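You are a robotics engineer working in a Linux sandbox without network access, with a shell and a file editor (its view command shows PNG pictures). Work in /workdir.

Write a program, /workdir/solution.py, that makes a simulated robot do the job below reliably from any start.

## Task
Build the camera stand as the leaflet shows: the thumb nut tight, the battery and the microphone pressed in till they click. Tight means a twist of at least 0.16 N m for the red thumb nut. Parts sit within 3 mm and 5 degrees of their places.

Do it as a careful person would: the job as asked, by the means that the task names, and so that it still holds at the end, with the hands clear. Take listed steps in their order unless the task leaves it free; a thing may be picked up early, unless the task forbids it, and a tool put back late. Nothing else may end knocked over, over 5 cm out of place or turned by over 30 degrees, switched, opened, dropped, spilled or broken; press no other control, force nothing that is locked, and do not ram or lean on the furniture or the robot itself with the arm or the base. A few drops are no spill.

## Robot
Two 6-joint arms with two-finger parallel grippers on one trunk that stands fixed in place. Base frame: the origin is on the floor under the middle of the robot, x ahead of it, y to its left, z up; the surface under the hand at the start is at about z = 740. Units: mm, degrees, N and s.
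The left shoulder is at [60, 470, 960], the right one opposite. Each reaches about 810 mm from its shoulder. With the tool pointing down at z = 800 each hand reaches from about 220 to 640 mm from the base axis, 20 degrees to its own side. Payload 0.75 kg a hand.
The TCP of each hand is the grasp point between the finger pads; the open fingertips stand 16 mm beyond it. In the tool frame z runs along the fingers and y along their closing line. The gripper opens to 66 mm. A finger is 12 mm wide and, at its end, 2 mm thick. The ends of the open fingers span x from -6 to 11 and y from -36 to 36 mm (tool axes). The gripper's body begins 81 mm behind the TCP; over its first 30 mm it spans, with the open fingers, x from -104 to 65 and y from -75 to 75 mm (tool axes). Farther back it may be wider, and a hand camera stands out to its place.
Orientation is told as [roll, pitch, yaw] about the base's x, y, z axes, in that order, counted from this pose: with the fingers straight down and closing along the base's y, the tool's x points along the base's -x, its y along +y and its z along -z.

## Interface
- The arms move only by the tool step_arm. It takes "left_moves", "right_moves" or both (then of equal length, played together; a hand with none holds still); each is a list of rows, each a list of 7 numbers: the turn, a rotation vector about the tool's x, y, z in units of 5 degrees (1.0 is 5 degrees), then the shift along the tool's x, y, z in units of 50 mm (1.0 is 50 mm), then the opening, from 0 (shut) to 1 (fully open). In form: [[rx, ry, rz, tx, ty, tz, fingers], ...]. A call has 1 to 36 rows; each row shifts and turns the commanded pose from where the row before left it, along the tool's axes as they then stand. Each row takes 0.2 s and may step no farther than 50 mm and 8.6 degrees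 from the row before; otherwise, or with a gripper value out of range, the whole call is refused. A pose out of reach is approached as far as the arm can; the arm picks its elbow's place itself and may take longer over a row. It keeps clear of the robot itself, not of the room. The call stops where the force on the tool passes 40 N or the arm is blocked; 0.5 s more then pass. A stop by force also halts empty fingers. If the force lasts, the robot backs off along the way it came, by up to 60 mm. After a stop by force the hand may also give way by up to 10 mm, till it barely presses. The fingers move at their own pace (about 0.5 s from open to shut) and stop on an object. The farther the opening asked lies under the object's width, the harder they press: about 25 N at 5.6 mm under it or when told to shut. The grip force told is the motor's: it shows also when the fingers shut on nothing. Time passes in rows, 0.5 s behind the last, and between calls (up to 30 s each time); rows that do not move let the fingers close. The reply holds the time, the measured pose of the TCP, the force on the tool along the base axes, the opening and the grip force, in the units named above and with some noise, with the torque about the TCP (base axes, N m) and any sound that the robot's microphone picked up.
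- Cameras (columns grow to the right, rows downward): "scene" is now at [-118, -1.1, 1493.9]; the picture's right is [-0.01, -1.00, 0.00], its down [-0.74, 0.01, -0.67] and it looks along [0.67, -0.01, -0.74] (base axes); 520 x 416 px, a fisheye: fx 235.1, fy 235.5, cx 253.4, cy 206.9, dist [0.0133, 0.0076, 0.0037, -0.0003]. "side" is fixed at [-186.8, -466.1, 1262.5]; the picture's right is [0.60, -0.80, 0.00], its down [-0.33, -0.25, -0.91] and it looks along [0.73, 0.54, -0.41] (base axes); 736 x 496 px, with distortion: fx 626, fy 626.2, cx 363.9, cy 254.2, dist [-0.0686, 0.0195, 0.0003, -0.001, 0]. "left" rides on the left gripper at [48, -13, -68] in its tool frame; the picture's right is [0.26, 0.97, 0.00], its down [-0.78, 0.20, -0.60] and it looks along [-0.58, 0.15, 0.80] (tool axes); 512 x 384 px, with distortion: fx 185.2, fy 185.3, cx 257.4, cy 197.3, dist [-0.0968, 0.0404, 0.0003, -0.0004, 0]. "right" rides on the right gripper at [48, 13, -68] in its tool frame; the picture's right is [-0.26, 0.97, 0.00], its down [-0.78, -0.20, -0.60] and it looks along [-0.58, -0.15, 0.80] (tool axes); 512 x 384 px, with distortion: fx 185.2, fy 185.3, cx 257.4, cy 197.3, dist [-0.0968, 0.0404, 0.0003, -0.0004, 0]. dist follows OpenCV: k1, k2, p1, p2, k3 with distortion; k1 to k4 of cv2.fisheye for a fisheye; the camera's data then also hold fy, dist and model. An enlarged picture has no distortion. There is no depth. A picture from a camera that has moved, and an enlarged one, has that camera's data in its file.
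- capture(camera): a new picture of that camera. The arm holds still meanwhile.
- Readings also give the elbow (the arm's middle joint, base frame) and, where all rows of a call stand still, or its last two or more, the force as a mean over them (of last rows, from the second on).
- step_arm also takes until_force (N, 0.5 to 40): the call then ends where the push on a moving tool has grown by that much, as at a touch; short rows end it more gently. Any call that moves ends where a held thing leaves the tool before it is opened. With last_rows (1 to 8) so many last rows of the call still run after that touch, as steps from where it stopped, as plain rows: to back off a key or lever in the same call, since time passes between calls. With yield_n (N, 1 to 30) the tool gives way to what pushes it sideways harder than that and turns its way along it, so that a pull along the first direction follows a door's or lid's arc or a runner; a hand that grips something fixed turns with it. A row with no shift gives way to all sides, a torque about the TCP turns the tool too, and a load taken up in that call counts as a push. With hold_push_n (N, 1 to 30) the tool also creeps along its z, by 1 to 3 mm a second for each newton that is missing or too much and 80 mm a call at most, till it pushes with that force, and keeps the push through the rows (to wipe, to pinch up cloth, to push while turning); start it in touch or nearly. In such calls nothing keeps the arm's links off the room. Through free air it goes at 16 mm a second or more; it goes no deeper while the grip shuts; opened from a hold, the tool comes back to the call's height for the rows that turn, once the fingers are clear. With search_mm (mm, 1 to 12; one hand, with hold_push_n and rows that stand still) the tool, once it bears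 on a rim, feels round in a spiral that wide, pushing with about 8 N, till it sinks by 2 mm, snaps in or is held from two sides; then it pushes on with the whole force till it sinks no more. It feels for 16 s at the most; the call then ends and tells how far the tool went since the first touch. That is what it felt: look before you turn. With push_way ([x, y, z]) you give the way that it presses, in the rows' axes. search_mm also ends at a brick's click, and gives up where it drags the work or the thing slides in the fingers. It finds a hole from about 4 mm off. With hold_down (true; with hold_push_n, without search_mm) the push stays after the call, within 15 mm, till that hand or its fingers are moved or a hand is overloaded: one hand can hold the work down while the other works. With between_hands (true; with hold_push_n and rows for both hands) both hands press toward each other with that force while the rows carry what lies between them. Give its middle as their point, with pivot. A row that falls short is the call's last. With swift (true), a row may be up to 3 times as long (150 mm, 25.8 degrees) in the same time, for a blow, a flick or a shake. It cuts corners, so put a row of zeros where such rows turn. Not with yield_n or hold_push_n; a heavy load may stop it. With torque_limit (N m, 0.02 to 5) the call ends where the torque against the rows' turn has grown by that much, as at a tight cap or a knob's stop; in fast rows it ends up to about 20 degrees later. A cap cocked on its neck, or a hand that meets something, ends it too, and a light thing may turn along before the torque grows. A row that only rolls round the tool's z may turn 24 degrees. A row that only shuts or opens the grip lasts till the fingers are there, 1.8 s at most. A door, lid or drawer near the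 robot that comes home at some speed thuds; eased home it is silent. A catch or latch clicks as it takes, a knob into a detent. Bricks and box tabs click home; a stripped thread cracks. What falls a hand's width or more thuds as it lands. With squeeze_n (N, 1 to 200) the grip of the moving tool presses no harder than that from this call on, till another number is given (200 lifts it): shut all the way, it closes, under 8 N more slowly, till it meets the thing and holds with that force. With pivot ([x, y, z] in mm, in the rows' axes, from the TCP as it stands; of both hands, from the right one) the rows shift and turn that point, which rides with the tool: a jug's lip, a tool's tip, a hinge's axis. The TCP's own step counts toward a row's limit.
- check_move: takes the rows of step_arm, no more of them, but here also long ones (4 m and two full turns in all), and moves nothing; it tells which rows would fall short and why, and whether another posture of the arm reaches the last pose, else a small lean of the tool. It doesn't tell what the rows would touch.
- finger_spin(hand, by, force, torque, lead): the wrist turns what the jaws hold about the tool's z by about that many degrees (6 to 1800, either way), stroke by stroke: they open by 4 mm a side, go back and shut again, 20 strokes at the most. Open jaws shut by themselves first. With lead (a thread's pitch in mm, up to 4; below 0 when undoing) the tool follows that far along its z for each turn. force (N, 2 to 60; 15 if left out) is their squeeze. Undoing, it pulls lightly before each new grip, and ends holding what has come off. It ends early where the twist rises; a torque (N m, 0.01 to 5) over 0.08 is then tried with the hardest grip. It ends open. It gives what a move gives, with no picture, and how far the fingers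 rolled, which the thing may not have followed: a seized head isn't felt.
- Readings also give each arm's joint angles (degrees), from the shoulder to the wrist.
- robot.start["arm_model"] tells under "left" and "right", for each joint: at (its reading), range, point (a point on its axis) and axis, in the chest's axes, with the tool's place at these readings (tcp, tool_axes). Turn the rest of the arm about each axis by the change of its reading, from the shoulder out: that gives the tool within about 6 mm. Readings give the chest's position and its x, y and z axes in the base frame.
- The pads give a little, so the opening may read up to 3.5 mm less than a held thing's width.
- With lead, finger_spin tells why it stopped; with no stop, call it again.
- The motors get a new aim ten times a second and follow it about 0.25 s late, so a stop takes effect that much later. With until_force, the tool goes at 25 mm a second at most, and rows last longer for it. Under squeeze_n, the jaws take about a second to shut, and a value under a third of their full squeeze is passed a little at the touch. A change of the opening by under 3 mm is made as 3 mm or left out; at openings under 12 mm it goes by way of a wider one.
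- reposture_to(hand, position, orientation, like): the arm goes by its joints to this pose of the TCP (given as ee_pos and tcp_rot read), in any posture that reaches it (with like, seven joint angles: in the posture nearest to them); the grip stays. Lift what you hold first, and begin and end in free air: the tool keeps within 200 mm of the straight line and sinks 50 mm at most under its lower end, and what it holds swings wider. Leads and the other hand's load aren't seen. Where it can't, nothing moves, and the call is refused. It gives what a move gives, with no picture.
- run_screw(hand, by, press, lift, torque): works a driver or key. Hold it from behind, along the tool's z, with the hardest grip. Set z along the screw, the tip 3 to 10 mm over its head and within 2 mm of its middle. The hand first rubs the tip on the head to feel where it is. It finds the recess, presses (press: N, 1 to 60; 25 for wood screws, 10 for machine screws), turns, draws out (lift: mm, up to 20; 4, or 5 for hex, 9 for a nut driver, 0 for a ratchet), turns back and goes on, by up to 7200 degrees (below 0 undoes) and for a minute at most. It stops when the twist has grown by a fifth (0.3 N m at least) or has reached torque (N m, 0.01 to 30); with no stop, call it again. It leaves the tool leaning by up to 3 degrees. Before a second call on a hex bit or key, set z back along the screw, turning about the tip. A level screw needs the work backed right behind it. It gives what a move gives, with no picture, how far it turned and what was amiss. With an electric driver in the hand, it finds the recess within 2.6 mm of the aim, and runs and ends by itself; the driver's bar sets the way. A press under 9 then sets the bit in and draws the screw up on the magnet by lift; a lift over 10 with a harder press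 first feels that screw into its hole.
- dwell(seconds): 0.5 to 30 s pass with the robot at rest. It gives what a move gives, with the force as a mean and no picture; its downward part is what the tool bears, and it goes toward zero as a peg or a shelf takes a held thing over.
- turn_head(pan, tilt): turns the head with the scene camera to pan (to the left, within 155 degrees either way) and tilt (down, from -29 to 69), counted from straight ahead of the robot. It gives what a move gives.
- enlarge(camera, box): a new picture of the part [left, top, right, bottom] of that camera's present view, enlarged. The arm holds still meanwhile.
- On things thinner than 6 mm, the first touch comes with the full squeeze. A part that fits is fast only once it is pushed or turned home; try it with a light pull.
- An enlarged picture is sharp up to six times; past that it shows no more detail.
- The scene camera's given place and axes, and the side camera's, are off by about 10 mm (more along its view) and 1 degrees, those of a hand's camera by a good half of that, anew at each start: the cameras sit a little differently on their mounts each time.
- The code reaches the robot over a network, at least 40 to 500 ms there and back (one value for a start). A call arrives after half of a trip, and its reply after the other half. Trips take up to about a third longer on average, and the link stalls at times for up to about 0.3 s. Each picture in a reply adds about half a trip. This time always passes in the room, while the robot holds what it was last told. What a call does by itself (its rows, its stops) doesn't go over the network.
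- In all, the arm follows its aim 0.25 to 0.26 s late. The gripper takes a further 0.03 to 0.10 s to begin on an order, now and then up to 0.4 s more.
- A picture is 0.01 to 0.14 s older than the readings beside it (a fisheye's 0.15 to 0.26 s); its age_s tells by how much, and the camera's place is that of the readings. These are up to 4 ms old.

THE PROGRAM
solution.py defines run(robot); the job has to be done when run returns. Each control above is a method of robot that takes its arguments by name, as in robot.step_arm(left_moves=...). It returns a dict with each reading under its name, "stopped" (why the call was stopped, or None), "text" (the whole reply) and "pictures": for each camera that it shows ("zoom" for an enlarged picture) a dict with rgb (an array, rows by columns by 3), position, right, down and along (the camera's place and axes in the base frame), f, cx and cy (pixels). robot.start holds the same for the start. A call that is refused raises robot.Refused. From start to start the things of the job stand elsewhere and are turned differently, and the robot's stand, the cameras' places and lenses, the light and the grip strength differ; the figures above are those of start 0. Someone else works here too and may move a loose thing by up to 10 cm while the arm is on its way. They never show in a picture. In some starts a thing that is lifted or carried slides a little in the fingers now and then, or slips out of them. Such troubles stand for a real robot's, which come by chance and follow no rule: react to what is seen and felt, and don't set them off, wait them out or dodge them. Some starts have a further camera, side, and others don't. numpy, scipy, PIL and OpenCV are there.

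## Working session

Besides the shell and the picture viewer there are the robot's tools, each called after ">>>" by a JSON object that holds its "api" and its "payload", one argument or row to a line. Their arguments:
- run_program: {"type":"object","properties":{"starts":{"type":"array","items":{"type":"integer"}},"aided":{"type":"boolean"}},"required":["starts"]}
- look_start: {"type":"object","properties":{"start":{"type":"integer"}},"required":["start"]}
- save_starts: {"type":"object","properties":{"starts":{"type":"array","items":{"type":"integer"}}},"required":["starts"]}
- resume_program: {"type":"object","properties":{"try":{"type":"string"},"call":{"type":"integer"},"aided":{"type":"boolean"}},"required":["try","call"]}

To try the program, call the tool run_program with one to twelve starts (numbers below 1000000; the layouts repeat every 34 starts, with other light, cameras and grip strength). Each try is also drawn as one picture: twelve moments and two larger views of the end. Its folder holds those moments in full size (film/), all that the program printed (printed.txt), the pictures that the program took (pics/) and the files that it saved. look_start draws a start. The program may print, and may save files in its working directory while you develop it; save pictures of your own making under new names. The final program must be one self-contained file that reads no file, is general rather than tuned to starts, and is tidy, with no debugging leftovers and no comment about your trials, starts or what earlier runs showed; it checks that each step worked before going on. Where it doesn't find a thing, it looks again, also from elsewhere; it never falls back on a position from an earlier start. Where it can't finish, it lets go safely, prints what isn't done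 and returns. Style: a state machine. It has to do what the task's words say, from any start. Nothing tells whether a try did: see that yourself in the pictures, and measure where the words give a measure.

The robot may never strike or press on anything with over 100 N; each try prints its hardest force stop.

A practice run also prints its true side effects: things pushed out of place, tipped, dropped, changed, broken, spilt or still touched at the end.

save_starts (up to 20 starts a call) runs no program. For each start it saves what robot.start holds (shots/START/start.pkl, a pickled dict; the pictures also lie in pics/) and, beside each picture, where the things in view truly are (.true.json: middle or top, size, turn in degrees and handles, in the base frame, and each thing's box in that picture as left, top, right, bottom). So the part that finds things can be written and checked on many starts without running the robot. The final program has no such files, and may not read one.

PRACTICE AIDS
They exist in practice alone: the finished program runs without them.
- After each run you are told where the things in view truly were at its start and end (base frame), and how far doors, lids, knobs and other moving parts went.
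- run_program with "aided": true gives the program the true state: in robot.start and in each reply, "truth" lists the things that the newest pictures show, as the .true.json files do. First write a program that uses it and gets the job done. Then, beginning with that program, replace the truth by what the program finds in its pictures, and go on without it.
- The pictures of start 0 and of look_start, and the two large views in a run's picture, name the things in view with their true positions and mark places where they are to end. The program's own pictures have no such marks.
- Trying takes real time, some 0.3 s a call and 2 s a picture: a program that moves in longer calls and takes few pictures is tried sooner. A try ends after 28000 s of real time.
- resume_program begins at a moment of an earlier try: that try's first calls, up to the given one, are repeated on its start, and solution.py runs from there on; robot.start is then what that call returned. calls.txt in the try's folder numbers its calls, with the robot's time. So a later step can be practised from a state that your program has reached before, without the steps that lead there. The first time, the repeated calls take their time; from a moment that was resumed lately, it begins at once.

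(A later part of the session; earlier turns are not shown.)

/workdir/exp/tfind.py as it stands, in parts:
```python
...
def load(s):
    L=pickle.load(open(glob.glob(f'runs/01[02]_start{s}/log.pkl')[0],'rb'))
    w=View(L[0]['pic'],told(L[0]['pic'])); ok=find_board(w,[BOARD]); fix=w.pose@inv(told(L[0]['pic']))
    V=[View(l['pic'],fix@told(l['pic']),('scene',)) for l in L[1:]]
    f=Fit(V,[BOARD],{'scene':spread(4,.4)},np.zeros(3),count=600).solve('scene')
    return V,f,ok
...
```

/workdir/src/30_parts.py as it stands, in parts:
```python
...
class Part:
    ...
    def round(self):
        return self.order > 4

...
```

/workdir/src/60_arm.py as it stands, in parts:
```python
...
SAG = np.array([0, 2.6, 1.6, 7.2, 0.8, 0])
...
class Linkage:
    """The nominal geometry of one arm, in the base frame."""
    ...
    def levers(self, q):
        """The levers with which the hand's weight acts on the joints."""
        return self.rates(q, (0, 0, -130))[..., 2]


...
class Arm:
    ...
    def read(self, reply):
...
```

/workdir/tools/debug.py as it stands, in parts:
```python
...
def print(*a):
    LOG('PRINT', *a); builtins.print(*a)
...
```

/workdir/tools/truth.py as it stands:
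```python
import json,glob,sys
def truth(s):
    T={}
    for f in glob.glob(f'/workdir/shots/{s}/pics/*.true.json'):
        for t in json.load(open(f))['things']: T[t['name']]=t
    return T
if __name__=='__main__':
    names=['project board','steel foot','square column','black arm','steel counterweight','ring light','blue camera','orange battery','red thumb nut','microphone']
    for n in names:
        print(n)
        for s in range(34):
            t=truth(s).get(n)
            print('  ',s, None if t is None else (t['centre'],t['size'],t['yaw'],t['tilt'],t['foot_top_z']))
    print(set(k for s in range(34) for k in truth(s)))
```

>>> {"api": "run_program", "payload": {
  "starts": [0,1,2,3,5,7,8,9,13,20]
}}

```text
start 0: the program ran to its end; ended at 1657 s after 628 calls; force stops 0; side effects: none; picture: runs/026_start0/film.png
truly, at the start (base frame, mm): square column middle [598.0, 372.0, 836.0], turned -90.0 degrees; black arm middle [521.0, 245.0, 767.0], turned 0.0 degrees; steel counterweight middle [411.0, -259.0, 761.0], turned -30.0 degrees; ring light middle [562.0, -237.0, 758.0], turned -85.0 degrees; blue camera middle [339.0, 10.0, 761.0], turned 144.0 degrees; orange battery middle [427.0, 361.0, 762.0], turned -17.0 degrees; red thumb nut middle [703.0, -186.0, 747.0], turned 23.0 degrees; microphone middle [612.0, -89.0, 761.0], turned 179.0 degrees; steel foot middle [518.0, 13.0, 771.0], turned -90.0 degrees; project board middle [523.0, 10.0, 759.0], turned -90.0 degrees
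truly, at the end (base frame, mm): square column middle [519.0, 54.0, 846.0], turned 0.0 degrees; black arm middle [519.0, 3.0, 916.0], turned -91.0 degrees; steel counterweight middle [411.0, -259.0, 761.0], turned -30.0 degrees; ring light middle [562.0, -237.0, 758.0], turned -85.0 degrees; blue camera middle [339.0, 10.0, 761.0], turned 144.0 degrees; orange battery middle [519.0, 117.0, 772.0], turned 90.0 degrees; red thumb nut middle [519.0, 53.0, 929.0], turned 74.0 degrees; microphone middle [468.0, -235.0, 761.0], turned 171.0 degrees
Setback: something is in the way of the right hand.
Setback: something is in the way of the right hand.
Setback: something is in the way of the right hand.
Setback: something is in the way of the right hand.
Setback: something is in the way of the right hand.
seated ['foot', 'batt', 'colu', 'arm', 'thum'] tries [0, 2, 1, 1, 2, 5, 0, 0, 0] real 2542

start 1: the program ran to its end; ended at 2007 s after 834 calls; force stops 0; side effects: none; picture: runs/026_start1/film.png
truly, at the start (base frame, mm): square column middle [598.0, 472.0, 836.0], turned -90.0 degrees; black arm middle [521.0, 345.0, 767.0], turned 0.0 degrees; steel counterweight middle [356.0, -323.0, 752.0], turned 2.0 degrees; ring light middle [632.0, -235.0, 758.0], turned -24.0 degrees; blue camera middle [652.0, 162.0, 770.0], turned -68.0 degrees; orange battery middle [522.0, 555.0, 753.0], turned -157.0 degrees; red thumb nut middle [345.0, -257.0, 747.0], turned -40.0 degrees; microphone middle [419.0, -187.0, 761.0], turned -177.0 degrees; steel foot middle [518.0, 113.0, 771.0], turned -90.0 degrees; project board middle [523.0, 110.0, 759.0], turned -90.0 degrees
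truly, at the end (base frame, mm): square column middle [519.0, 154.0, 846.0], turned 0.0 degrees; black arm middle [520.0, 102.0, 916.0], turned -89.0 degrees; steel counterweight middle [519.0, 214.0, 921.0], turned 110.0 degrees; ring light middle [520.0, 43.0, 913.0], turned 53.0 degrees; blue camera middle [520.0, 42.0, 912.0], turned 91.0 degrees; orange battery middle [519.0, 217.0, 772.0], turned 90.0 degrees; red thumb nut middle [519.0, 152.0, 929.0], turned 77.0 degrees; microphone middle [520.0, 41.0, 950.0], turned -174.0 degrees
Setback: something is in the way of the left hand.
seated ['foot', 'batt', 'colu', 'arm', 'thum', 'coun', 'ring', 'came', 'micr'] tries [0, 3, 1, 1, 3, 2, 1, 1, 1] real 2855

start 2: the program ran to its end; ended at 1489 s after 611 calls; force stops 0; side effects: none; picture: runs/026_start2/film.png
truly, at the start (base frame, mm): square column middle [548.0, 372.0, 836.0], turned -90.0 degrees; black arm middle [471.0, 245.0, 767.0], turned 0.0 degrees; steel counterweight middle [462.0, -397.0, 757.0], turned 53.0 degrees; ring light middle [643.0, -328.0, 756.0], turned -8.0 degrees; blue camera middle [294.0, -56.0, 761.0], turned -104.0 degrees; orange battery middle [355.0, 366.0, 762.0], turned -134.0 degrees; red thumb nut middle [471.0, -188.0, 756.0], turned -112.0 degrees; microphone middle [627.0, -73.0, 756.0], turned 51.0 degrees; steel foot middle [468.0, 13.0, 771.0], turned -90.0 degrees; project board middle [473.0, 10.0, 759.0], turned -90.0 degrees
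truly, at the end (base frame, mm): square column middle [468.0, 53.0, 846.0], turned 180.0 degrees; black arm middle [468.0, 2.0, 916.0], turned -91.0 degrees; steel counterweight middle [462.0, -398.0, 757.0], turned 53.0 degrees; ring light middle [643.0, -328.0, 756.0], turned -8.0 degrees; blue camera middle [294.0, -56.0, 761.0], turned -104.0 degrees; orange battery middle [468.0, 116.0, 772.0], turned -90.0 degrees; red thumb nut middle [468.0, 52.0, 929.0], turned 169.0 degrees; microphone middle [628.0, -74.0, 756.0], turned 49.0 degrees
No hand can bring the counterweight to its place from where it seems to lie.
No hand can bring the counterweight to its place from where it seems to lie.
No hand can bring the counterweight to its place from where it seems to lie.
seated ['foot', 'batt', 'colu', 'arm', 'thum'] tries [0, 1, 1, 1, 2, 6, 0, 0, 0] real 2381

start 3: the program ran to its end; ended at 2303 s after 816 calls; force stops 0; side effects: none; picture: runs/026_start3/film.png
truly, at the start (base frame, mm): square column middle [548.0, 472.0, 836.0], turned -90.0 degrees; black arm middle [471.0, 345.0, 767.0], turned 0.0 degrees; steel counterweight middle [527.0, -310.0, 752.0], turned 17.0 degrees; ring light middle [535.0, -115.0, 758.0], turned -90.0 degrees; blue camera middle [269.0, -106.0, 761.0], turned 82.0 degrees; orange battery middle [350.0, 459.0, 762.0], turned -116.0 degrees; red thumb nut middle [352.0, -204.0, 756.0], turned -89.0 degrees; microphone middle [657.0, -209.0, 752.0], turned 74.0 degrees; steel foot middle [468.0, 113.0, 771.0], turned -90.0 degrees; project board middle [473.0, 110.0, 759.0], turned -90.0 degrees
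truly, at the end (base frame, mm): square column middle [469.0, 155.0, 846.0], turned -90.0 degrees; black arm middle [469.0, 104.0, 917.0], turned -90.0 degrees; steel counterweight middle [469.0, 216.0, 920.0], turned -97.0 degrees; ring light middle [470.0, 45.0, 914.0], turned -148.0 degrees; blue camera middle [269.0, -106.0, 761.0], turned 82.0 degrees; orange battery middle [468.0, 217.0, 772.0], turned -90.0 degrees; red thumb nut middle [469.0, 154.0, 929.0], turned -99.0 degrees; microphone middle [657.0, -209.0, 752.0], turned 74.0 degrees
Setback: the thumb nut is not where it was.
Setback: the right arm was stopped: stopped in row 6 (right hand): the held thing left the tool; the commanded pose is now the measured one.
Setback: the camera is not where it was.
Setback: the camera is not to be seen.
seated ['foot', 'batt', 'colu', 'arm', 'thum', 'coun', 'ring'] tries [0, 1, 1, 1, 4, 2, 1, 7, 0] real 2797

start 5: the program ran to its end; ended at 479 s after 137 calls; force stops 0; side effects: none; picture: runs/026_start5/film.png
truly, at the start (base frame, mm): square column middle [548.0, 522.0, 836.0], turned -90.0 degrees; black arm middle [471.0, 395.0, 767.0], turned 0.0 degrees; steel counterweight middle [554.0, -248.0, 757.0], turned -76.0 degrees; ring light middle [639.0, -138.0, 756.0], turned 86.0 degrees; blue camera middle [601.0, 187.0, 770.0], turned -170.0 degrees; orange battery middle [288.0, 340.0, 753.0], turned -72.0 degrees; red thumb nut middle [296.0, -48.0, 747.0], turned -169.0 degrees; microphone middle [385.0, -49.0, 770.0], turned 108.0 degrees; steel foot middle [468.0, 163.0, 771.0], turned -90.0 degrees; project board middle [473.0, 160.0, 759.0], turned -90.0 degrees
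truly, at the end (base frame, mm): square column middle [548.0, 522.0, 836.0], turned -90.0 degrees; black arm middle [471.0, 395.0, 767.0], turned 0.0 degrees; steel counterweight middle [554.0, -248.0, 757.0], turned -76.0 degrees; ring light middle [639.0, -138.0, 756.0], turned 86.0 degrees; blue camera middle [601.0, 187.0, 770.0], turned -170.0 degrees; orange battery middle [468.0, 267.0, 772.0], turned -90.0 degrees; red thumb nut middle [296.0, -48.0, 747.0], turned -169.0 degrees; microphone middle [385.0, -49.0, 770.0], turned 108.0 degrees
Setback: the column is not where it was.
Setback: the column is not where it was.
Setback: the column is not where it was.
Setback: the column is not where it was.
No hand can bring the column to its place from where it seems to lie.
seated ['foot', 'batt'] tries [0, 1, 6, 0, 0, 0, 0, 0, 0] real 1344

start 7: the simulator could not run this start; take another

start 8: the program ran to its end; ended at 2816 s after 826 calls; force stops 0; side effects: none; picture: runs/026_start8/film.png
truly, at the start (base frame, mm): square column middle [548.0, 472.0, 836.0], turned -90.0 degrees; black arm middle [471.0, 345.0, 767.0], turned 0.0 degrees; steel counterweight middle [313.0, -136.0, 758.0], turned -45.0 degrees; ring light middle [535.0, -115.0, 758.0], turned -90.0 degrees; blue camera middle [348.0, 105.0, 770.0], turned -134.0 degrees; orange battery middle [360.0, 481.0, 762.0], turned 69.0 degrees; red thumb nut middle [504.0, -362.0, 747.0], turned -24.0 degrees; microphone middle [368.0, -250.0, 761.0], turned -108.0 degrees; steel foot middle [468.0, 113.0, 771.0], turned -90.0 degrees; project board middle [473.0, 110.0, 759.0], turned -90.0 degrees; leaflet middle [802.0, 124.0, 873.0], turned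 -96.0 degrees
truly, at the end (base frame, mm): square column middle [469.0, 154.0, 846.0], turned -90.0 degrees; black arm middle [469.0, 102.0, 916.0], turned -90.0 degrees; steel counterweight middle [313.0, -136.0, 758.0], turned -45.0 degrees; ring light middle [535.0, -115.0, 758.0], turned -90.0 degrees; blue camera middle [348.0, 105.0, 770.0], turned -134.0 degrees; orange battery middle [468.0, 217.0, 772.0], turned 90.0 degrees; red thumb nut middle [504.0, -362.0, 747.0], turned -24.0 degrees; microphone middle [365.0, -249.0, 761.0], turned 164.0 degrees
Setback: the thumb nut is not where it was.
Setback: the thumb nut is not to be seen.
Setback: the thumb nut is not to be seen.
Setback: the thumb nut is not to be seen.
Not done: the thumb nut is not fitted.
Not done: the counterweight is not fitted.
Not done: the ring light is not fitted.
Not done: the camera is not fitted.
Not done: the microphone is not fitted.
seated ['foot', 'batt', 'colu', 'arm'] tries [0, 1, 1, 1, 20, 0, 0, 0, 0] real 2733

start 9: the program ran to its end; ended at 2107 s after 846 calls; force stops 0; side effects: none; picture: runs/026_start9/film.png
truly, at the start (base frame, mm): square column middle [598.0, 472.0, 836.0], turned -90.0 degrees; black arm middle [521.0, 345.0, 767.0], turned 0.0 degrees; steel counterweight middle [526.0, -302.0, 757.0], turned 105.0 degrees; ring light middle [585.0, -115.0, 758.0], turned -90.0 degrees; blue camera middle [548.0, -230.0, 770.0], turned 12.0 degrees; orange battery middle [349.0, 193.0, 757.0], turned 21.0 degrees; red thumb nut middle [399.0, 17.0, 756.0], turned -63.0 degrees; microphone middle [720.0, -267.0, 752.0], turned 145.0 degrees; steel foot middle [518.0, 113.0, 771.0], turned -90.0 degrees; project board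 middle [523.0, 110.0, 759.0], turned -90.0 degrees
truly, at the end (base frame, mm): square column middle [517.0, 155.0, 846.0], turned 0.0 degrees; black arm middle [518.0, 103.0, 916.0], turned -89.0 degrees; steel counterweight middle [517.0, 215.0, 921.0], turned -153.0 degrees; ring light middle [518.0, 44.0, 913.0], turned -78.0 degrees; blue camera middle [519.0, 44.0, 912.0], turned 91.0 degrees; orange battery middle [516.0, 218.0, 772.0], turned 90.0 degrees; red thumb nut middle [517.0, 154.0, 929.0], turned -22.0 degrees; microphone middle [519.0, 43.0, 950.0], turned 155.0 degrees
Setback: something is in the way of the left hand.
Setback: the ring light has slid too far in the jaws.
seated ['foot', 'batt', 'colu', 'arm', 'thum', 'coun', 'ring', 'came', 'micr'] tries [0, 1, 1, 1, 2, 3, 2, 1, 2] real 2926

start 13: the simulator could not run this start; take another

start 20: the program ran to its end; ended at 1719 s after 730 calls; force stops 0; side effects: none; picture: runs/026_start20/film.png
truly, at the start (base frame, mm): square column middle [598.0, 522.0, 836.0], turned -90.0 degrees; black arm middle [414.0, 524.0, 767.0], turned 128.0 degrees; steel counterweight middle [499.0, -20.0, 761.0], turned 98.0 degrees; ring light middle [632.0, -70.0, 758.0], turned -81.0 degrees; blue camera middle [398.0, 40.0, 770.0], turned -4.0 degrees; orange battery middle [658.0, 561.0, 761.0], turned 130.0 degrees; red thumb nut middle [571.0, -287.0, 747.0], turned -97.0 degrees; microphone middle [365.0, -121.0, 755.0], turned 132.0 degrees; steel foot middle [518.0, 163.0, 771.0], turned -90.0 degrees; project board middle [523.0, 160.0, 759.0], turned -90.0 degrees
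truly, at the end (base frame, mm): square column middle [519.0, 204.0, 846.0], turned 0.0 degrees; black arm middle [519.0, 152.0, 916.0], turned -90.0 degrees; steel counterweight middle [519.0, 264.0, 921.0], turned 9.0 degrees; ring light middle [520.0, 93.0, 913.0], turned -91.0 degrees; blue camera middle [519.0, 93.0, 912.0], turned -90.0 degrees; orange battery middle [519.0, 267.0, 772.0], turned 90.0 degrees; red thumb nut middle [519.0, 203.0, 929.0], turned 65.0 degrees; microphone middle [519.0, 91.0, 950.0], turned -103.0 degrees
Setback: something is in the way of the left hand.
seated ['foot', 'batt', 'colu', 'arm', 'thum', 'coun', 'ring', 'came', 'micr'] tries [0, 2, 1, 1, 3, 2, 1, 1, 1] real 2569
```

```bash
cd /workdir && cat > tools/lg.sh <<'E'
#!/bin/bash
# lg.sh run_start  [from-pattern]
grep -v -E "weigh#|survey#|fit#|settle|stroke |at seat|== (reach|grasp|carry|survey|screw|release|sink|fit)" runs/$1/log.txt | cut -c1-${2:-200}
E
chmod +x tools/lg.sh; tools/lg.sh 026_start0 | grep -v -E "held:|lower z|  end " | tail -42
```

```text
 100.7  981   find microphone 0.64 [ 58.  -99.2  21. ] t90.1 y-9
 100.7  989   find counterweight 0.68 [-112.3 -269.4    9.2] t0.8 y2
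 100.7  989 == plan battery call 16
 100.7 1002   move microphone right cost 9.4  w 16 RELAY [ -60. -294.   21.] t90.0 y90 tilts 35 35 [ 43.  65.  45. -35.  49.  58.] [ 36.  47.  82. -32.  75. 137.]
 176.1 1056 == lay microphone call 25
 204.2 1093 == plan battery call 34
 204.2 1100   move battery left cost 0.3  w 26 final tilts 4 5 [ 15.  26. 114.   4.  38.  84.] [  40.   55.   55.   -5.   65. -139.]
 300.9 1188 == press battery call 58
 302.5 1194     ! step_arm ['heard: snap']
 305.6 1196     press z 2.1 1.1 1.1 | Fz 13 14 13
 329.3 1225 == plan column call 66
 329.3 1228   move column left cost 1.0  w 20 final tilts 25 25 [  2.  43.  63.  24.  74. -96.] [ 49.  48.  51. -23.  64.  55.]
 465.8 1358 == plan arm call 108
 465.8 1360   move arm left cost 1.8  w 30 final tilts 25 25 [ 36.  32. 109. -41.  22.  70.] [ 37.  49.  44.  19.  72. -57.]
 599.6 1490 == plan thumb nut call 147
 599.6 1505   move thumb nut right cost 8.1 snug w 30 final tilts 40 40 [  27.   65.   49.  -20.   27. -158.] [ 47.  51.  43.   8.  48. 161.]
 717.2 1594 == start_thread thumb nut call 171
 726.0 1602 == take_nut thumb nut call 175
 756.2 1616   move thumb nut left cost -4.6  w 30 final tilts 40 40 [ 55.  52.  38. -41.  79.  78.] [ 55.  52.  38. -41.  79.  78.]
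1401.7 2345   find column 0.47 [-222.2  209.7   12.9] t89.3 y178
1401.7 2351 == plan counterweight call 455
1401.7 2353   move counterweight right cost 5.2  w 38 RELAY [-110.   60.    9.] t0.0 y135 tilts 24 25 [ 43.  37.  98. -29.  59. 130.] [57. 59. 54. -2. 43. -6.]
1444.8 2374 PRINT Setback: something is in the way of the right hand.
1444.8 2374 == recover counterweight call 458
1464.5 2409   find microphone 0.58 [ -49.3 -217.7   20.9] t90.0 y-75
1464.5 2409 == plan counterweight call 463
1464.5 2414   move counterweight right cost 5.7  w 38 RELAY [-120. -120.    9.] t0.0 y30 tilts 0 0 [ 33.  31. 105.  -4.  44. -31.] [ 48.  44.  79.  -4.  57. -44.]
1508.4 2434 PRINT Setback: something is in the way of the right hand.
1508.4 2434 == recover counterweight call 466
1524.0 2449 == plan counterweight call 470
1524.0 2452   move counterweight right cost 5.9  w 38 RELAY [-110.   60.    9.] t0.0 y75 tilts 25 25 [ 45.  32. 109. -40.  44. -66.] [  62.   61.   51.  -21.   49. -141.]
1552.3 2465 PRINT Setback: something is in the way of the right hand.
1552.3 2465 == recover counterweight call 473
1570.2 2480 == plan counterweight call 478
1570.2 2483   move counterweight right cost 5.9  w 38 RELAY [-110.   60.    9.] t0.0 y120 tilts 25 25 [ 44.  34. 104. -35.  52. 122.] [57. 59. 54. -2. 43. -6.]
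1596.2 2495 PRINT Setback: something is in the way of the right hand.
1596.2 2495 == recover counterweight call 481
1613.2 2512 == plan counterweight call 486
1613.2 2514   move counterweight right cost 6.4  w 38 RELAY [-120. -120.    9.] t0.0 y-180 tilts 0 0 [ 32.  31. 106.  -4.  44. 119.] [ 48.  44.  79.  -4.  57. -44.]
1639.2 2527 PRINT Setback: something is in the way of the right hand.
1639.2 2527 == recover counterweight call 488
1654.6 2542 END {'foot': '[0. 0. 0.] t0.0 y0', 'battery': '[ -5.  106.9  19. ] t0.0 y0', 'column': '[-5.  44.8 19. ] t0.0 y0', 'arm': '[ -5.   44.8 159. ] t0.0 y-90', 'thumb nut': '[ -5.   44.8 181.4]
```

```bash
cd /workdir && awk '$1>1400 && $1<1530' runs/026_start0/log.txt | grep -v -E "weigh#0" | cut -c1-220; ls runs/026_start0/o | tail -32 | head -12
```

```text
1401.7 2345   find column 0.47 [-222.2  209.7   12.9] t89.3 y178
1401.7 2351   survey#107
1401.7 2351 == plan counterweight call 455
1401.7 2353   move counterweight right cost 5.2  w 38 RELAY [-110.   60.    9.] t0.0 y135 tilts 24 25 [ 43.  37.  98. -29.  59. 130.] [57. 59. 54. -2. 43. -6.]
1401.7 2353 == reach counterweight call 455
1438.6 2371   fit#108 hand[ 1.3  0.4  0.4  0.3  0.5 -0.4] brd 0.96/2412
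1438.6 2371   weigh#109 counterweight 0.34 [-112.  -270.2    9. ] t0.5 y4 moved 0.9 1.2
1438.6 2371   fit#110 part[ 0.   0.1  0.  -0.2  0.1 -0.7] coun 0.66/802
1438.6 2371   weigh#111 counterweight 0.35 [-111.9 -270.1    9. ] t0.3 y3 moved 0.0 0.0
1444.8 2374 PRINT Setback: something is in the way of the right hand.
1444.8 2374 == recover counterweight call 458
1454.0 2381 == survey counterweight call 461
1464.5 2409   find microphone 0.58 [ -49.3 -217.7   20.9] t90.0 y-75
1464.5 2409   survey#112
1464.5 2409 == plan counterweight call 463
1464.5 2414   move counterweight right cost 5.7  w 38 RELAY [-120. -120.    9.] t0.0 y30 tilts 0 0 [ 33.  31. 105.  -4.  44. -31.] [ 48.  44.  79.  -4.  57. -44.]
1464.5 2414 == reach counterweight call 463
1501.0 2430   fit#113 hand[ 0.3  0.3 -0.5 -0.4 -0.4 -0.2] foot[ 0.6 -0.3 -0.1  0.   0.  -0. ] batte[-0.1  0.  -0.7  0.1  0.  -0. ] colum[-0.  -0.  -0.   0.1  0.3 -0. ] brd 0.87/2582 foot 0.88/818 batt 0.71/53 colu 0.75/1
1501.0 2431   weigh#114 counterweight 0.65 [-112.3 -269.7    8. ] t1.3 y1 moved 1.2 1.3
1501.0 2431   fit#115 hand[ 0.  -0.   0.2  0.   0.   0. ] part[ 0.3  0.1 -0.4  0.2  0.2 -1.4] coun 0.83/937
1501.0 2431   weigh#116 counterweight 0.60 [-111.9 -269.9    8.6] t0.2 y-0 moved 0.0 0.0
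1508.4 2434 PRINT Setback: something is in the way of the right hand.
1508.4 2434 == recover counterweight call 466
1515.6 2437 == survey counterweight call 469
1524.0 2449   survey#117
1524.0 2449 == plan counterweight call 470
1524.0 2452   move counterweight right cost 5.9  w 38 RELAY [-110.   60.    9.] t0.0 y75 tilts 25 25 [ 45.  32. 109. -40.  44. -66.] [  62.   61.   51.  -21.   49. -141.]
1524.0 2452 == reach counterweight call 470
101_weigh.jpg
102_weigh.jpg
103_fit.jpg
104_weigh.jpg
105_weigh.jpg
106_weigh.jpg
107_survey.jpg
108_fit.jpg
109_weigh.jpg
110_fit.jpg
111_weigh.jpg
112_survey.jpg
```

```bash
cd /workdir && cat tools/sheet.py; sed -n 455,468p runs/026_start0/calls.txt | cut -c1-250; cat > tools/show.py <<'E'
import sys,glob,cv2,numpy as np
run=sys.argv[1]; sc=float(sys.argv[2]); ims=[cv2.imread(glob.glob(f'/workdir/runs/{run}/o/{int(n):03d}_*')[0]) for n in sys.argv[3:]]
W=max(i.shape[1] for i in ims); im=np.vstack([np.pad(i,((0,0),(0,W-i.shape[1]),(0,0))) for i in ims])
cv2.imwrite('/tmp/a.png',cv2.resize(im,None,fx=sc,fy=sc,interpolation=cv2.INTER_AREA))
E
python3 tools/show.py 026_start0 1 109 114
```

```text
import cv2,numpy as np
def sheet(ims,cols,fn='/tmp/a.png',scale=1.,labels=None):
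    out=[]
    H=max(i.shape[0] for i in ims);W=max(i.shape[1] for i in ims)
    for k,im in enumerate(ims):
        c=np.zeros((H,W,3),np.uint8); c[:im.shape[0],:im.shape[1]]=im[...,::-1]
        if scale!=1: c=cv2.resize(c,None,fx=scale,fy=scale,interpolation=cv2.INTER_AREA if scale<1 else cv2.INTER_CUBIC)
        if labels: cv2.putText(c,str(labels[k]),(4,16),0,0.55,(0,255,255),2)
        out.append(c)
    while len(out)%cols: out.append(out[0]*0)
    cv2.imwrite(fn,np.vstack([np.hstack(out[i:i+cols]) for i in range(0,len(out),cols)]))
455 1221.1 s step_arm
456 1222.5 s step_arm
457 1223.9 s step_arm
458 1225.4 s step_arm
459 1226.9 s step_arm
460 1228.4 s step_arm
461 1229.9 s step_arm
462 1231.3 s step_arm
463 1232.8 s step_arm
464 1234.2 s step_arm
465 1235.8 s step_arm
466 1237.5 s step_arm
467 1239.0 s step_arm
468 1240.6 s step_arm
```

View /tmp/a.png

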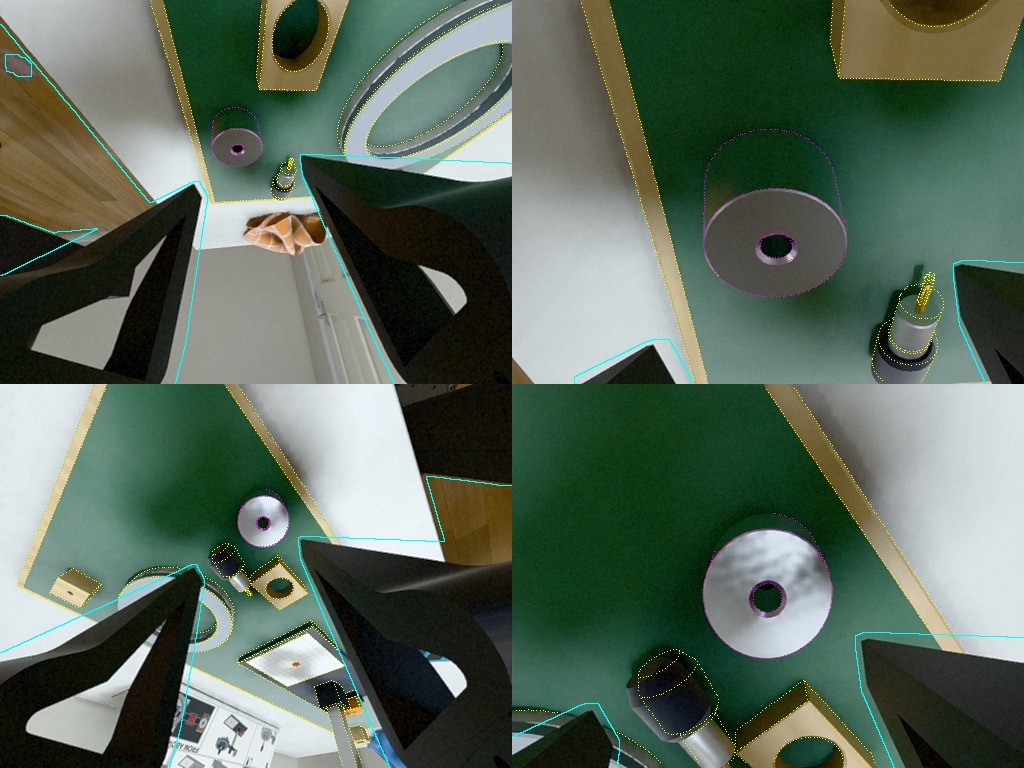

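```bash
cd /workdir && cat > /tmp/t2.py <<'E'
exec(open('/workdir/tools/dev.py').read())
for run in sys.argv[1:]:
  print(run)
  for f in sorted(glob.glob(f'runs/{run}/s/*plan*.pkl')):
    st=pickle.load(open(f,'rb')); out=os.path.basename(f)[:-4]
    for a in st['arms']:
        L=Linkage(a['side']); e=a['rest']-(a['q']+SAG*L.levers(a['q'])); out+=f"  {e.round(1)} trim{a['trim'].round(1)}"
    print(out)
E
python3 /tmp/t2.py 026_start0 026_start1 | sed 's/  */ /g'; for s in 1 9 20; do grep -B6 "in the way" runs/026_start$s/log.txt | cut -c1-170; done
```

```text
026_start0
0036_plan_batt [ 0.2 0.5 -0.2 0. 0. -0.1] trim[0. 0. 0. 0. 0. 0.] [ 0.2 0.3 -0.1 -0.1 0.3 0.2] trim[0. 0. 0. 0. 0. 0.]
0063_plan_batt [ 0.1 0.5 -0.2 0.1 0. -0.3] trim[0. 0. 0. 0. 0. 0.] [ 0.4 0.2 0.1 -0.1 -0. 0.5] trim[-0. 0.1 -0.2 0.1 0.1 0. ]
0111_plan_colu [-0.2 0.2 -0.1 0.1 0. -0.4] trim[ 0. -0.1 0.2 -0. -0.1 -0.1] [ 0.1 0.2 0.2 -0. -0.2 0.3] trim[-0. 0.1 -0.2 0.1 0.1 0. ]
0169_plan_arm [ 0.3 0.2 -0.1 0. 0. -0.1] trim[ 0. -0.1 -0. -0. -0. -0.1] [ 0.1 0.2 0.2 -0. -0.2 0.3] trim[-0. 0.1 -0.2 0.1 0.1 0. ]
0224_plan_thum [ 0.6 0.4 -0.2 -0.4 0.1 0.2] trim[ 0. 0.2 -0.2 0.2 0. -0.1] [ 0.1 0.2 0.2 -0. -0.2 0.2] trim[-0. 0.1 -0.2 0.1 0.1 0. ]
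0566_plan_coun [ 0.3 0.8 0.2 -0.2 0.4 -0.3] trim[ 0. -0. 0.2 -0.1 -0.1 0.1] [-2. -4.5 3.9 -0. 0.8 0.2] trim[-0.1 0.2 -0.3 -0. 0.1 0.1]
0579_plan_coun [-0. 0.8 0.1 0.1 0.2 -0.4] trim[ 0. -0. 0.2 -0.1 -0.1 0.1] [-1.9 -4.9 4. -0. 0.9 0.4] trim[-0. 0. -0. -0. 0. 0.]
0591_plan_coun [-0.1 0.8 0.1 0.1 0.2 -0.4] trim[ 0. -0. 0.2 -0.1 -0.1 0.1] [-1.9 -5. 4.1 -0. 1. 0.6] trim[-0. 0. -0. -0. 0. 0.]
0604_plan_coun [-0.1 0.8 0.1 0.1 0.2 -0.4] trim[ 0. -0. 0.2 -0.1 -0.1 0.1] [-1.7 -5. 4. -0.1 0.9 0.8] trim[-0. 0. -0. -0. 0. 0.]
0617_plan_coun [-0.1 0.8 0.1 0.1 0.2 -0.3] trim[ 0. -0. 0.2 -0.1 -0.1 0.1] [-2. -4.8 3.8 0.2 1.1 0.5] trim[-0. 0. -0. -0. 0. 0.]
026_start1
0036_plan_batt [ 0. 0.4 0. 0. -0.1 -0.2] trim[0. 0. 0. 0. 0. 0.] [ 0. 0.4 0.1 0.2 -0. 0.3] trim[0. 0. 0. 0. 0. 0.]
0049_plan_batt [ 0.3 0.2 0.2 -0.1 -0.2 -0.1] trim[0. 0. 0. 0. 0. 0.] [-0.2 0.5 -0. 0.2 0.1 0.2] trim[0. 0. 0. 0. 0. 0.]
0086_plan_batt [ 0. 0.3 0.4 0.1 -0.3 -0. ] trim[ 0. 0.1 0. 0.1 -0.1 0. ] [-0.2 0.4 -0. 0.2 0.1 0.2] trim[0. 0. 0. 0. 0. 0.]
0136_plan_colu [ 0.1 0.1 0.3 -0.1 -0.2 -0.1] trim[ 0.1 0.1 -0. -0. -0.1 -0.1] [-0.2 0.4 -0. 0.2 0.1 0.2] trim[0. 0. 0. 0. 0. 0.]
0201_plan_arm [-0.2 0.2 0.3 0.1 -0.2 -0.1] trim[ 0. -0. 0.1 -0. -0.1 0. ] [-0.2 0.4 -0. 0.2 0.1 0.1] trim[0. 0. 0. 0. 0. 0.]
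0251_plan_thum [-0.3 -0.1 0.6 0.2 -0.4 -0.3] trim[ 0.1 0. 0.1 0.1 -0.2 -0.1] [-0.2 0.4 -0. 0.2 0.1 0.1] trim[0. 0. 0. 0. 0. 0.]
0282_plan_thum [-0.1 -0. 0.7 0.2 -0.6 -0.2] trim[ 0.1 0. 0.1 0.1 -0.2 -0.1] [-0.1 0.2 0.2 0.1 -0.1 0. ] trim[-0. 0.1 -0. 0. -0.1 -0. ]
0594_plan_coun [-0.5 1. -1.1 0.2 0.3 -1. ] trim[-0. -0.1 -0. 0. 0.1 -0.1] [-0.1 0.2 0.4 0.1 -0.1 -0.1] trim[-0. 0.1 -0. 0. -0.1 -0. ]
0626_plan_coun [-0.6 0.9 -0.9 0.2 0.2 -0.9] trim[-0. -0.1 -0. 0. 0.1 -0.1] [-0.1 0.2 0.2 0.2 -0.1 -0. ] trim[-0. 0.1 0.1 -0. -0.1 0.1]
0685_plan_ring [-0.7 1. -1.2 0.3 0.4 -1.1] trim[-0.1 -0.1 -0.1 0. 0.2 -0.2] [-0.1 0.3 0.3 0.2 -0.3 -0.1] trim[-0. 0.1 0.1 -0. -0.1 0.1]
0737_plan_came [-0.8 0.9 -1. 0.3 0.2 -1.2] trim[-0.1 -0.1 -0.1 0. 0.2 -0.2] [ 0.5 0.2 0.3 -0.3 -0.1 0.3] trim[-0. 0.3 -0.5 0. 0.2 -0. ]
0780_plan_micr [-0.8 0.9 -1. 0.3 0.2 -1. ] trim[-0.1 -0.1 -0.1 0. 0.2 -0.2] [ 0.3 0.4 0. -0. -0.2 0.7] trim[-0. 0.3 -0.3 0.1 -0. -0.1]
 128.3  971   survey#17
 128.3  971 == plan battery call 16
 128.3  997   move camera left cost 8.8  w 42 RELAY [-20. 320.   9.] t0.0 y120 tilts 35 35 [ 20.  63.  46.  32.  51. -61.] [  -9.   30.  112.   55.   39. -111.]
 128.3  997 == reach camera call 16
 172.5 1017   fit#18 hand[ 0.   8.9 -7.8  0.5 -0.2  0.8] foot[-0.8 -0.3 -0.  -0.   0.   0.1] brd 0.65/911 foot 0.82/1190
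 172.5 1018   weigh#19 camera 0.57 [128.3  53.3  10. ] t0.5 y112 moved 2.5 1.5
 178.8 1022 PRINT Setback: something is in the way of the left hand.
1296.5 2169   settle l from [ 0.5  1.4 -0.2  0.1  0.3  0.2] to [ 0.2  0.4 -0.2 -0.2  0.3  0.3] calls 1
1296.5 2169 == grasp counterweight call 408
1301.6 2174 == carry counterweight call 410
1312.6 2187   fit#104 hand[ 1.  -0.5  1.   0.3  0.   0.1] scene[-0.   0.2 -0.  -0.1 -0.   0. ] foot[-0.4 -0.7 -0.1 -0.   0.   0.2] batte[ 1.1  0.2  0.4 -0.   0.2 -0.1] co
1312.6 2187   held: off [-5.3  6.4 54.1  0.9  0.4 -0.1] target moved [ 1.3 -2.5  1.5  1.3 -0.   0. ] grip [-0.4 -0.5  0.1  0.1  1.9 -0.1] w 37.4
1312.6 2187 == fit counterweight call 412
1327.7 2197 PRINT Setback: something is in the way of the left hand.
1168.7 2073   fit#101 part[ 0.1 -0.1 -0.2  0.2  0.2  0.5] coun 0.83/965
1168.7 2073   weigh#102 counterweight 0.64 [ -23.5 -181.1    8.7] t0.3 y3 moved 0.0 0.0
1175.6 2078   fit#103 hand[ 0.5 -0.1 -0.6  0.1 -0.  -0. ] foot[ 0.5  0.5  0.1 -0.   0.  -0.1] brd 0.88/1540 foot 0.60/919
1175.6 2078   weigh#104 counterweight 0.71 [ -23.2 -181.2    8.4] t0.6 y2 moved 0.5 0.4
1175.6 2078   fit#105 part[ 0.1 -0.1 -0.3  0.2  0.1 -0.2] coun 0.88/1014
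1175.6 2079   weigh#106 counterweight 0.71 [ -23.3 -181.3    8.7] t0.2 y1 moved 0.0 0.0
1180.7 2082 PRINT Setback: something is in the way of the left hand.
```

```bash
cd /workdir && grep -B1 -A12 "== plan counterweight" runs/026_start2/log.txt | grep -v "weigh#0"| head -40 | cut -c1-170; grep "find counter" runs/026_start2/log.txt | head -3; echo; awk '$1>300' runs/026_start5/log.txt | grep -v "weigh#0" | sed -n 1,14p | cut -c1-200
```

```text
1101.2 2066   survey#97
1101.2 2066 == plan counterweight call 431
1101.2 2069 PRINT No hand can bring the counterweight to its place from where it seems to lie.
1101.2 2069 == search counterweight call 431
1140.4 2085   fit#98 hand[ 0.1  1.  -1.1  0.   0.1 -0.1] foot[ 0.1 -0.3 -0.  -0.   0.  -0. ] brd 0.91/992 foot 0.81/155
1140.4 2087   find counterweight 0.42 [196.4 179.7  16.1] t66.2 y-166
1163.3 2098   fit#99 hand[-3.1  0.9 -2.6  0.9  0.9 -0.6] brd 0.73/1886
1163.3 2100   find counterweight 0.42 [ -11.2 -408.2    2.4] t17.3 y0
1181.8 2110   fit#100 hand[ 0.5  0.1  0.8  0.  -0.1 -0.1] brd 0.91/2265
1181.8 2111   find counterweight 0.34 [ -0.8 410.1   4.5] t39.0 y-4
1188.8 2117   fit#101 hand[-0.4 -0.7  0.  -0.   0.1 -0. ] brd 0.87/2354
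1188.8 2119   find counterweight 0.37 [ 40.4 397.    5.5] t24.3 y2
1214.0 2133   fit#102 hand[-1.3  0.1 -0.7  0.4  0.5 -0.1] brd 0.81/1676
1214.0 2138   find counterweight 0.50 [ 171.5 -336.2   -0.2] t25.3 y3
--
1231.9 2180   survey#103
1231.9 2180 == plan counterweight call 445
1231.9 2184 PRINT No hand can bring the counterweight to its place from where it seems to lie.
1231.9 2184 == search counterweight call 445
1274.5 2201   fit#104 hand[-0.   0.7 -0.8  0.1  0.1 -0.1] foot[ 0.2 -0.3 -0.  -0.   0.  -0. ] brd 0.90/979 foot 0.86/172
1274.5 2203   find counterweight 0.41 [196.8 181.4  15.6] t66.9 y-168
1297.1 2213   fit#105 hand[-0.9  1.  -1.4  0.7  0.6 -0.5] brd 0.71/1839
1297.1 2215   find counterweight 0.23 [  44.5 -442.9    0.9] t5.8 y-1
1316.1 2224   fit#106 hand[ 0.4 -0.1  0.7  0.  -0.1 -0.1] brd 0.91/2229
1316.1 2226   find counterweight 0.23 [ 30.  436.5   0.3] t9.2 y1
1323.7 2232   fit#107 hand[-0.4 -0.5 -0.  -0.   0.1 -0. ] brd 0.88/2377
1323.7 2233   find counterweight 0.38 [ 41.4 409.4  -0.7] t24.1 y2
1347.7 2246   fit#108 hand[-0.6  0.  -0.2  0.2  0.3 -0. ] brd 0.81/1652
1347.7 2248   find counterweight 0.52 [ 175.6 -315.3    1.3] t33.4 y5
--
1361.5 2276   survey#109
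1361.5 2276 == plan counterweight call 459
1361.5 2278 PRINT No hand can bring the counterweight to its place from where it seems to lie.
1361.5 2278 == search counterweight call 459
1396.4 2292   fit#110 hand[ 0.   0.8 -0.7  0.   0.1 -0.1] foot[ 0.2 -0.4 -0.  -0.   0.  -0.1] brd 0.89/976 foot 0.85/197
1396.4 2293   find counterweight 0.40 [196.9 181.5  15.7] t67.3 y-164
1418.9 2304   fit#111 hand[-0.9  0.6 -1.2  0.6  0.5 -0.4] brd 0.71/1843
1418.9 2306   find counterweight 0.38 [ -10.9 -407.7    2.7] t17.4 y2
1438.2 2316   fit#112 hand[ 0.3  0.1  0.7  0.  -0.1 -0.1] brd 0.91/2266
1438.2 2318   find counterweight 0.26 [-48.3 411.1   6.5] t38.0 y-2
 100.8  993   find counterweight 0.62 [214.5 181.2   2.5] t8.8 y-1
1140.4 2087   find counterweight 0.42 [196.4 179.7  16.1] t66.2 y-166
1163.3 2100   find counterweight 0.42 [ -11.2 -408.2    2.4] t17.3 y0

 300.5 1148 == survey column call 58
 308.3 1168   find column 0.62 [102.3 389.   19. ] t89.9 y150
 308.3 1174   survey#40
 308.3 1174 == plan column call 59
 308.3 1181   move column left cost 7.5  w 20 RELAY [-40. -10.  19.] t90.0 y0 tilts 5 5 [ -12.   61.   46.   -2.   69. -151.] [45. 36. 96.  5. 52. 44.]
 308.3 1181 == reach column call 59
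 346.7 1205   fit#41 hand[-0.4  0.2  0.6 -0.2  0.1 -0.1] foot[ 0.4 -0.1 -0.  -0.   0.  -0. ] batte[-0.   0.  -1.  -0.2  0.   0. ] brd 0.80/1272 foot 0.86/336 batt 0.72/109
 346.7 1206   weigh#42 column 0.03 [ 88.2 395.   14.4] t89.0 y174 moved 16.0 3.9
 346.7 1206 PRINT Setback: the column is not where it was.
 346.7 1206 == recover column call 61
 355.1 1216 == survey column call 64
 365.3 1238   find column 0.61 [122.6 407.4   9.9] t87.7 y-104
 365.3 1243   survey#43
 365.3 1243 == plan column call 66
```

```bash
cd /workdir && python3 tools/show.py 026_start2 1 97 && cp /tmp/a.png /tmp/b.png && python3 tools/show.py 026_start5 1 40 && python3 -c "
import cv2,numpy as np
cv2.imwrite('/tmp/a.png',np.vstack([cv2.imread('/tmp/b.png'),cv2.imread('/tmp/a.png')]))"; grep -E "weigh#0 column|find col" runs/026_start5/log.txt | head -4
```

```text
  84.9  823   weigh#0 column 0.75 [ 75.4 361.7   9.1] t0.1 y0 moved 0.5 0.1
 223.0 1070   weigh#0 column 0.75 [ 75.4 361.7   9.2] t0.2 y0 moved 0.5 0.2
 252.8 1113   find column 0.70 [ 90.  378.8  19.4] t91.1 y83
 308.3 1168   find column 0.62 [102.3 389.   19. ] t89.9 y150
```

View /tmp/a.png

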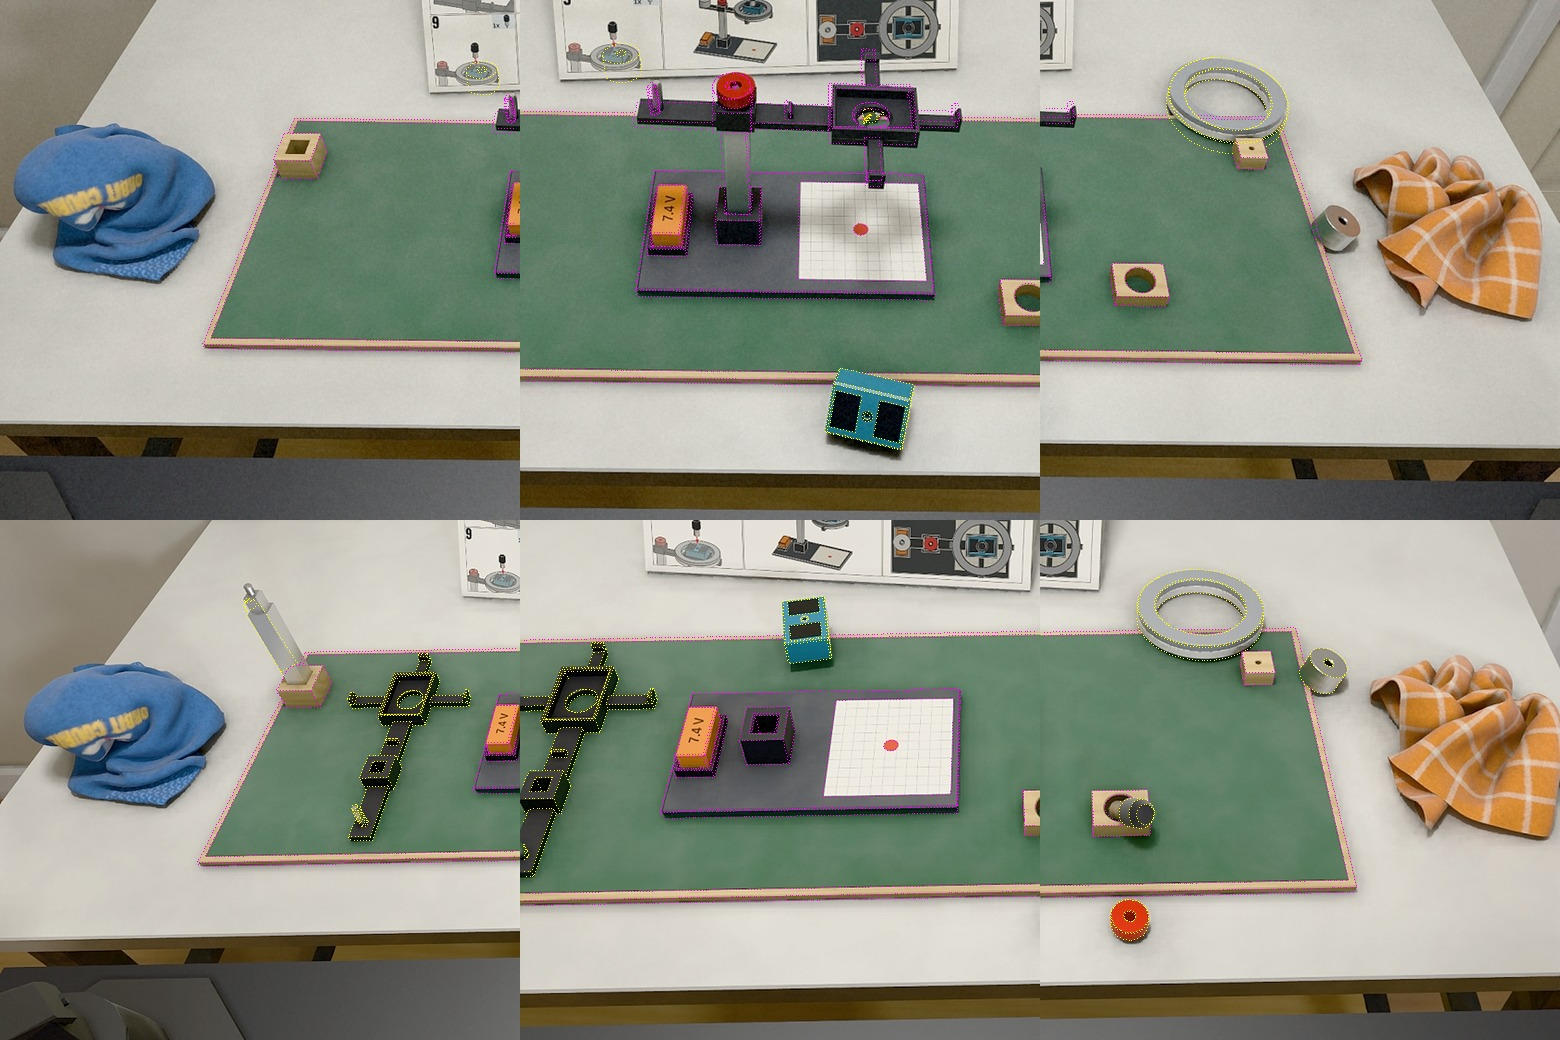

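```bash
cd /workdir && grep -B4 "not where it was" runs/026_start5/log.txt | head -5 | cut -c1-200;  grep -B4 "not where it was" runs/026_start3/log.txt | cut -c1-200; grep -B4 "not where it was" runs/026_start8/log.txt | cut -c1-200; grep -m3 "find thumb" runs/026_start8/log.txt
```

```text
 237.8 1084   fit#33 hand[-0.   1.1 -1.2 -0.2  0.4 -0.1] foot[-1.8  0.4 -0.  -0.   0.   0.2] brd 0.75/1607 foot 0.86/188
 237.8 1084   weigh#34 column 0.25 [ 75.7 361.3  10.1] t0.4 y1 moved 1.5 1.0
 237.8 1085   fit#35 hand[-0.   0.1 -0.3 -0.  -0.1 -0. ] part[ 0.6  0.4  0.  -0.1  0.   0.4] colu 0.53/665
 237.8 1085   weigh#36 column 0.27 [ 75.6 362.3   9.1] t0.1 y0 moved 0.0 0.0
 237.8 1085 PRINT Setback: the column is not where it was.
 630.4 1477   fit#73 hand[ 0.2  0.1  0.7 -0.   0.   0.1] foot[ 0.7 -0.8  0.  -0.   0.   0.3] brd 0.93/1402 foot 0.77/559
 630.4 1477   weigh#74 thumb nut 0.00 [-120.2 -118.4   10.4] t1.1 y15 moved 1.3 0.8
 630.4 1478   fit#75 part[-7.6 -1.9  0.  -0.  -0.   0.2] thum 0.04/76
 630.4 1478   weigh#76 thumb nut 0.00 [-127.9 -121.5    9. ] t0.0 y15 moved 0.0 0.0
 630.4 1478 PRINT Setback: the thumb nut is not where it was.
--
1626.1 2415   fit#149 hand[-0.4 -2.2  3.1 -0.8  1.3  0.2] colum[ 0.6 -0.5 -0.9  0.4  0.3  0.1] arm[-0.   1.4 -2.6  0.8  0.3  0.1] ring [ 0.7  0.6 -1.6  0.2 -0.3 -0. ] brd 0.18/723 foot 0.12/76 arm 0.7
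1626.1 2416   weigh#150 camera 0.04 [-178.6 -226.4   19.5] t84.8 y-96 moved 7.7 5.8
1626.1 2417   fit#151 hand[-1.3  1.5 -3.3  0.4  0.4 -0. ] part[ 2.4 -1.6  0.1 -0.1  0.   6.6] came 0.10/257
1626.1 2417   weigh#152 camera 0.04 [-179.2 -218.5   21.1] t90.0 y-91 moved 0.0 0.0
1626.1 2417 PRINT Setback: the camera is not where it was.
1060.0 1712   fit#100 hand[ 0.1 -0.1  0.5 -0.1  0.1  0. ] foot[ 0.7  0.2 -0.   0.  -0.   0.1] brd 0.79/605 foot 0.90/508
1060.0 1712   weigh#101 thumb nut 0.09 [  31.7 -473.1   -2.5] t4.3 y-0 moved 4.1 1.0
1060.0 1713   fit#102 hand[-0.1 -0.2  0.2 -0.   0.  -0. ] part[-0.3  5.2  0.   0.   0.  -0.2] thum 0.35/182
1060.0 1713   weigh#103 thumb nut 0.10 [  31.8 -472.4    0. ] t0.0 y-1 moved 0.0 0.0
1060.0 1713 PRINT Setback: the thumb nut is not where it was.
  98.9  921   find thumb nut 0.21 [  27.3 -473.2   16.1] t96.1 y112
 139.9  998   find thumb nut 0.21 [  33.8 -465.1   -1.8] t17.4 y3
 160.4 1010   find thumb nut 0.00 None
```

```bash
cd /workdir && cat > tools/show.py <<'E'
import sys,glob,cv2,numpy as np
sc=float(sys.argv[1]); cols=int(sys.argv[2]); ims=[]
for a in sys.argv[3:]:
    if '_' in a: run=a
    else: ims.append(cv2.imread(glob.glob(f'/workdir/runs/{run}/o/{int(a):03d}_*')[0]))
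W=max(i.shape[1] for i in ims); H=max(i.shape[0] for i in ims); ims=[np.pad(i,((0,H-i.shape[0]),(0,W-i.shape[1]),(0,0))) for i in ims]
while len(ims)%cols: ims.append(0*ims[0])
im=np.vstack([np.hstack(ims[k:k+cols]) for k in range(0,len(ims),cols)])
cv2.imwrite('/tmp/a.png',cv2.resize(im,None,fx=sc,fy=sc,interpolation=cv2.INTER_AREA))
E
python3 tools/show.py 0.95 2 026_start5 36 026_start3 74 150 026_start8 103; grep "find thumb" runs/026_start8/log.txt | awk '$6>0.3' | head -5
```

```text
 454.8 1215   find thumb nut 0.33 [  35.7 -474.8   -5.3] t0.3 y0
 738.9 1385   find thumb nut 0.44 [  32.4 -477.1   -3.3] t3.4 y-0
1959.6 2235   find thumb nut 0.31 [  31.  -476.    -4.3] t14.3 y-1
```

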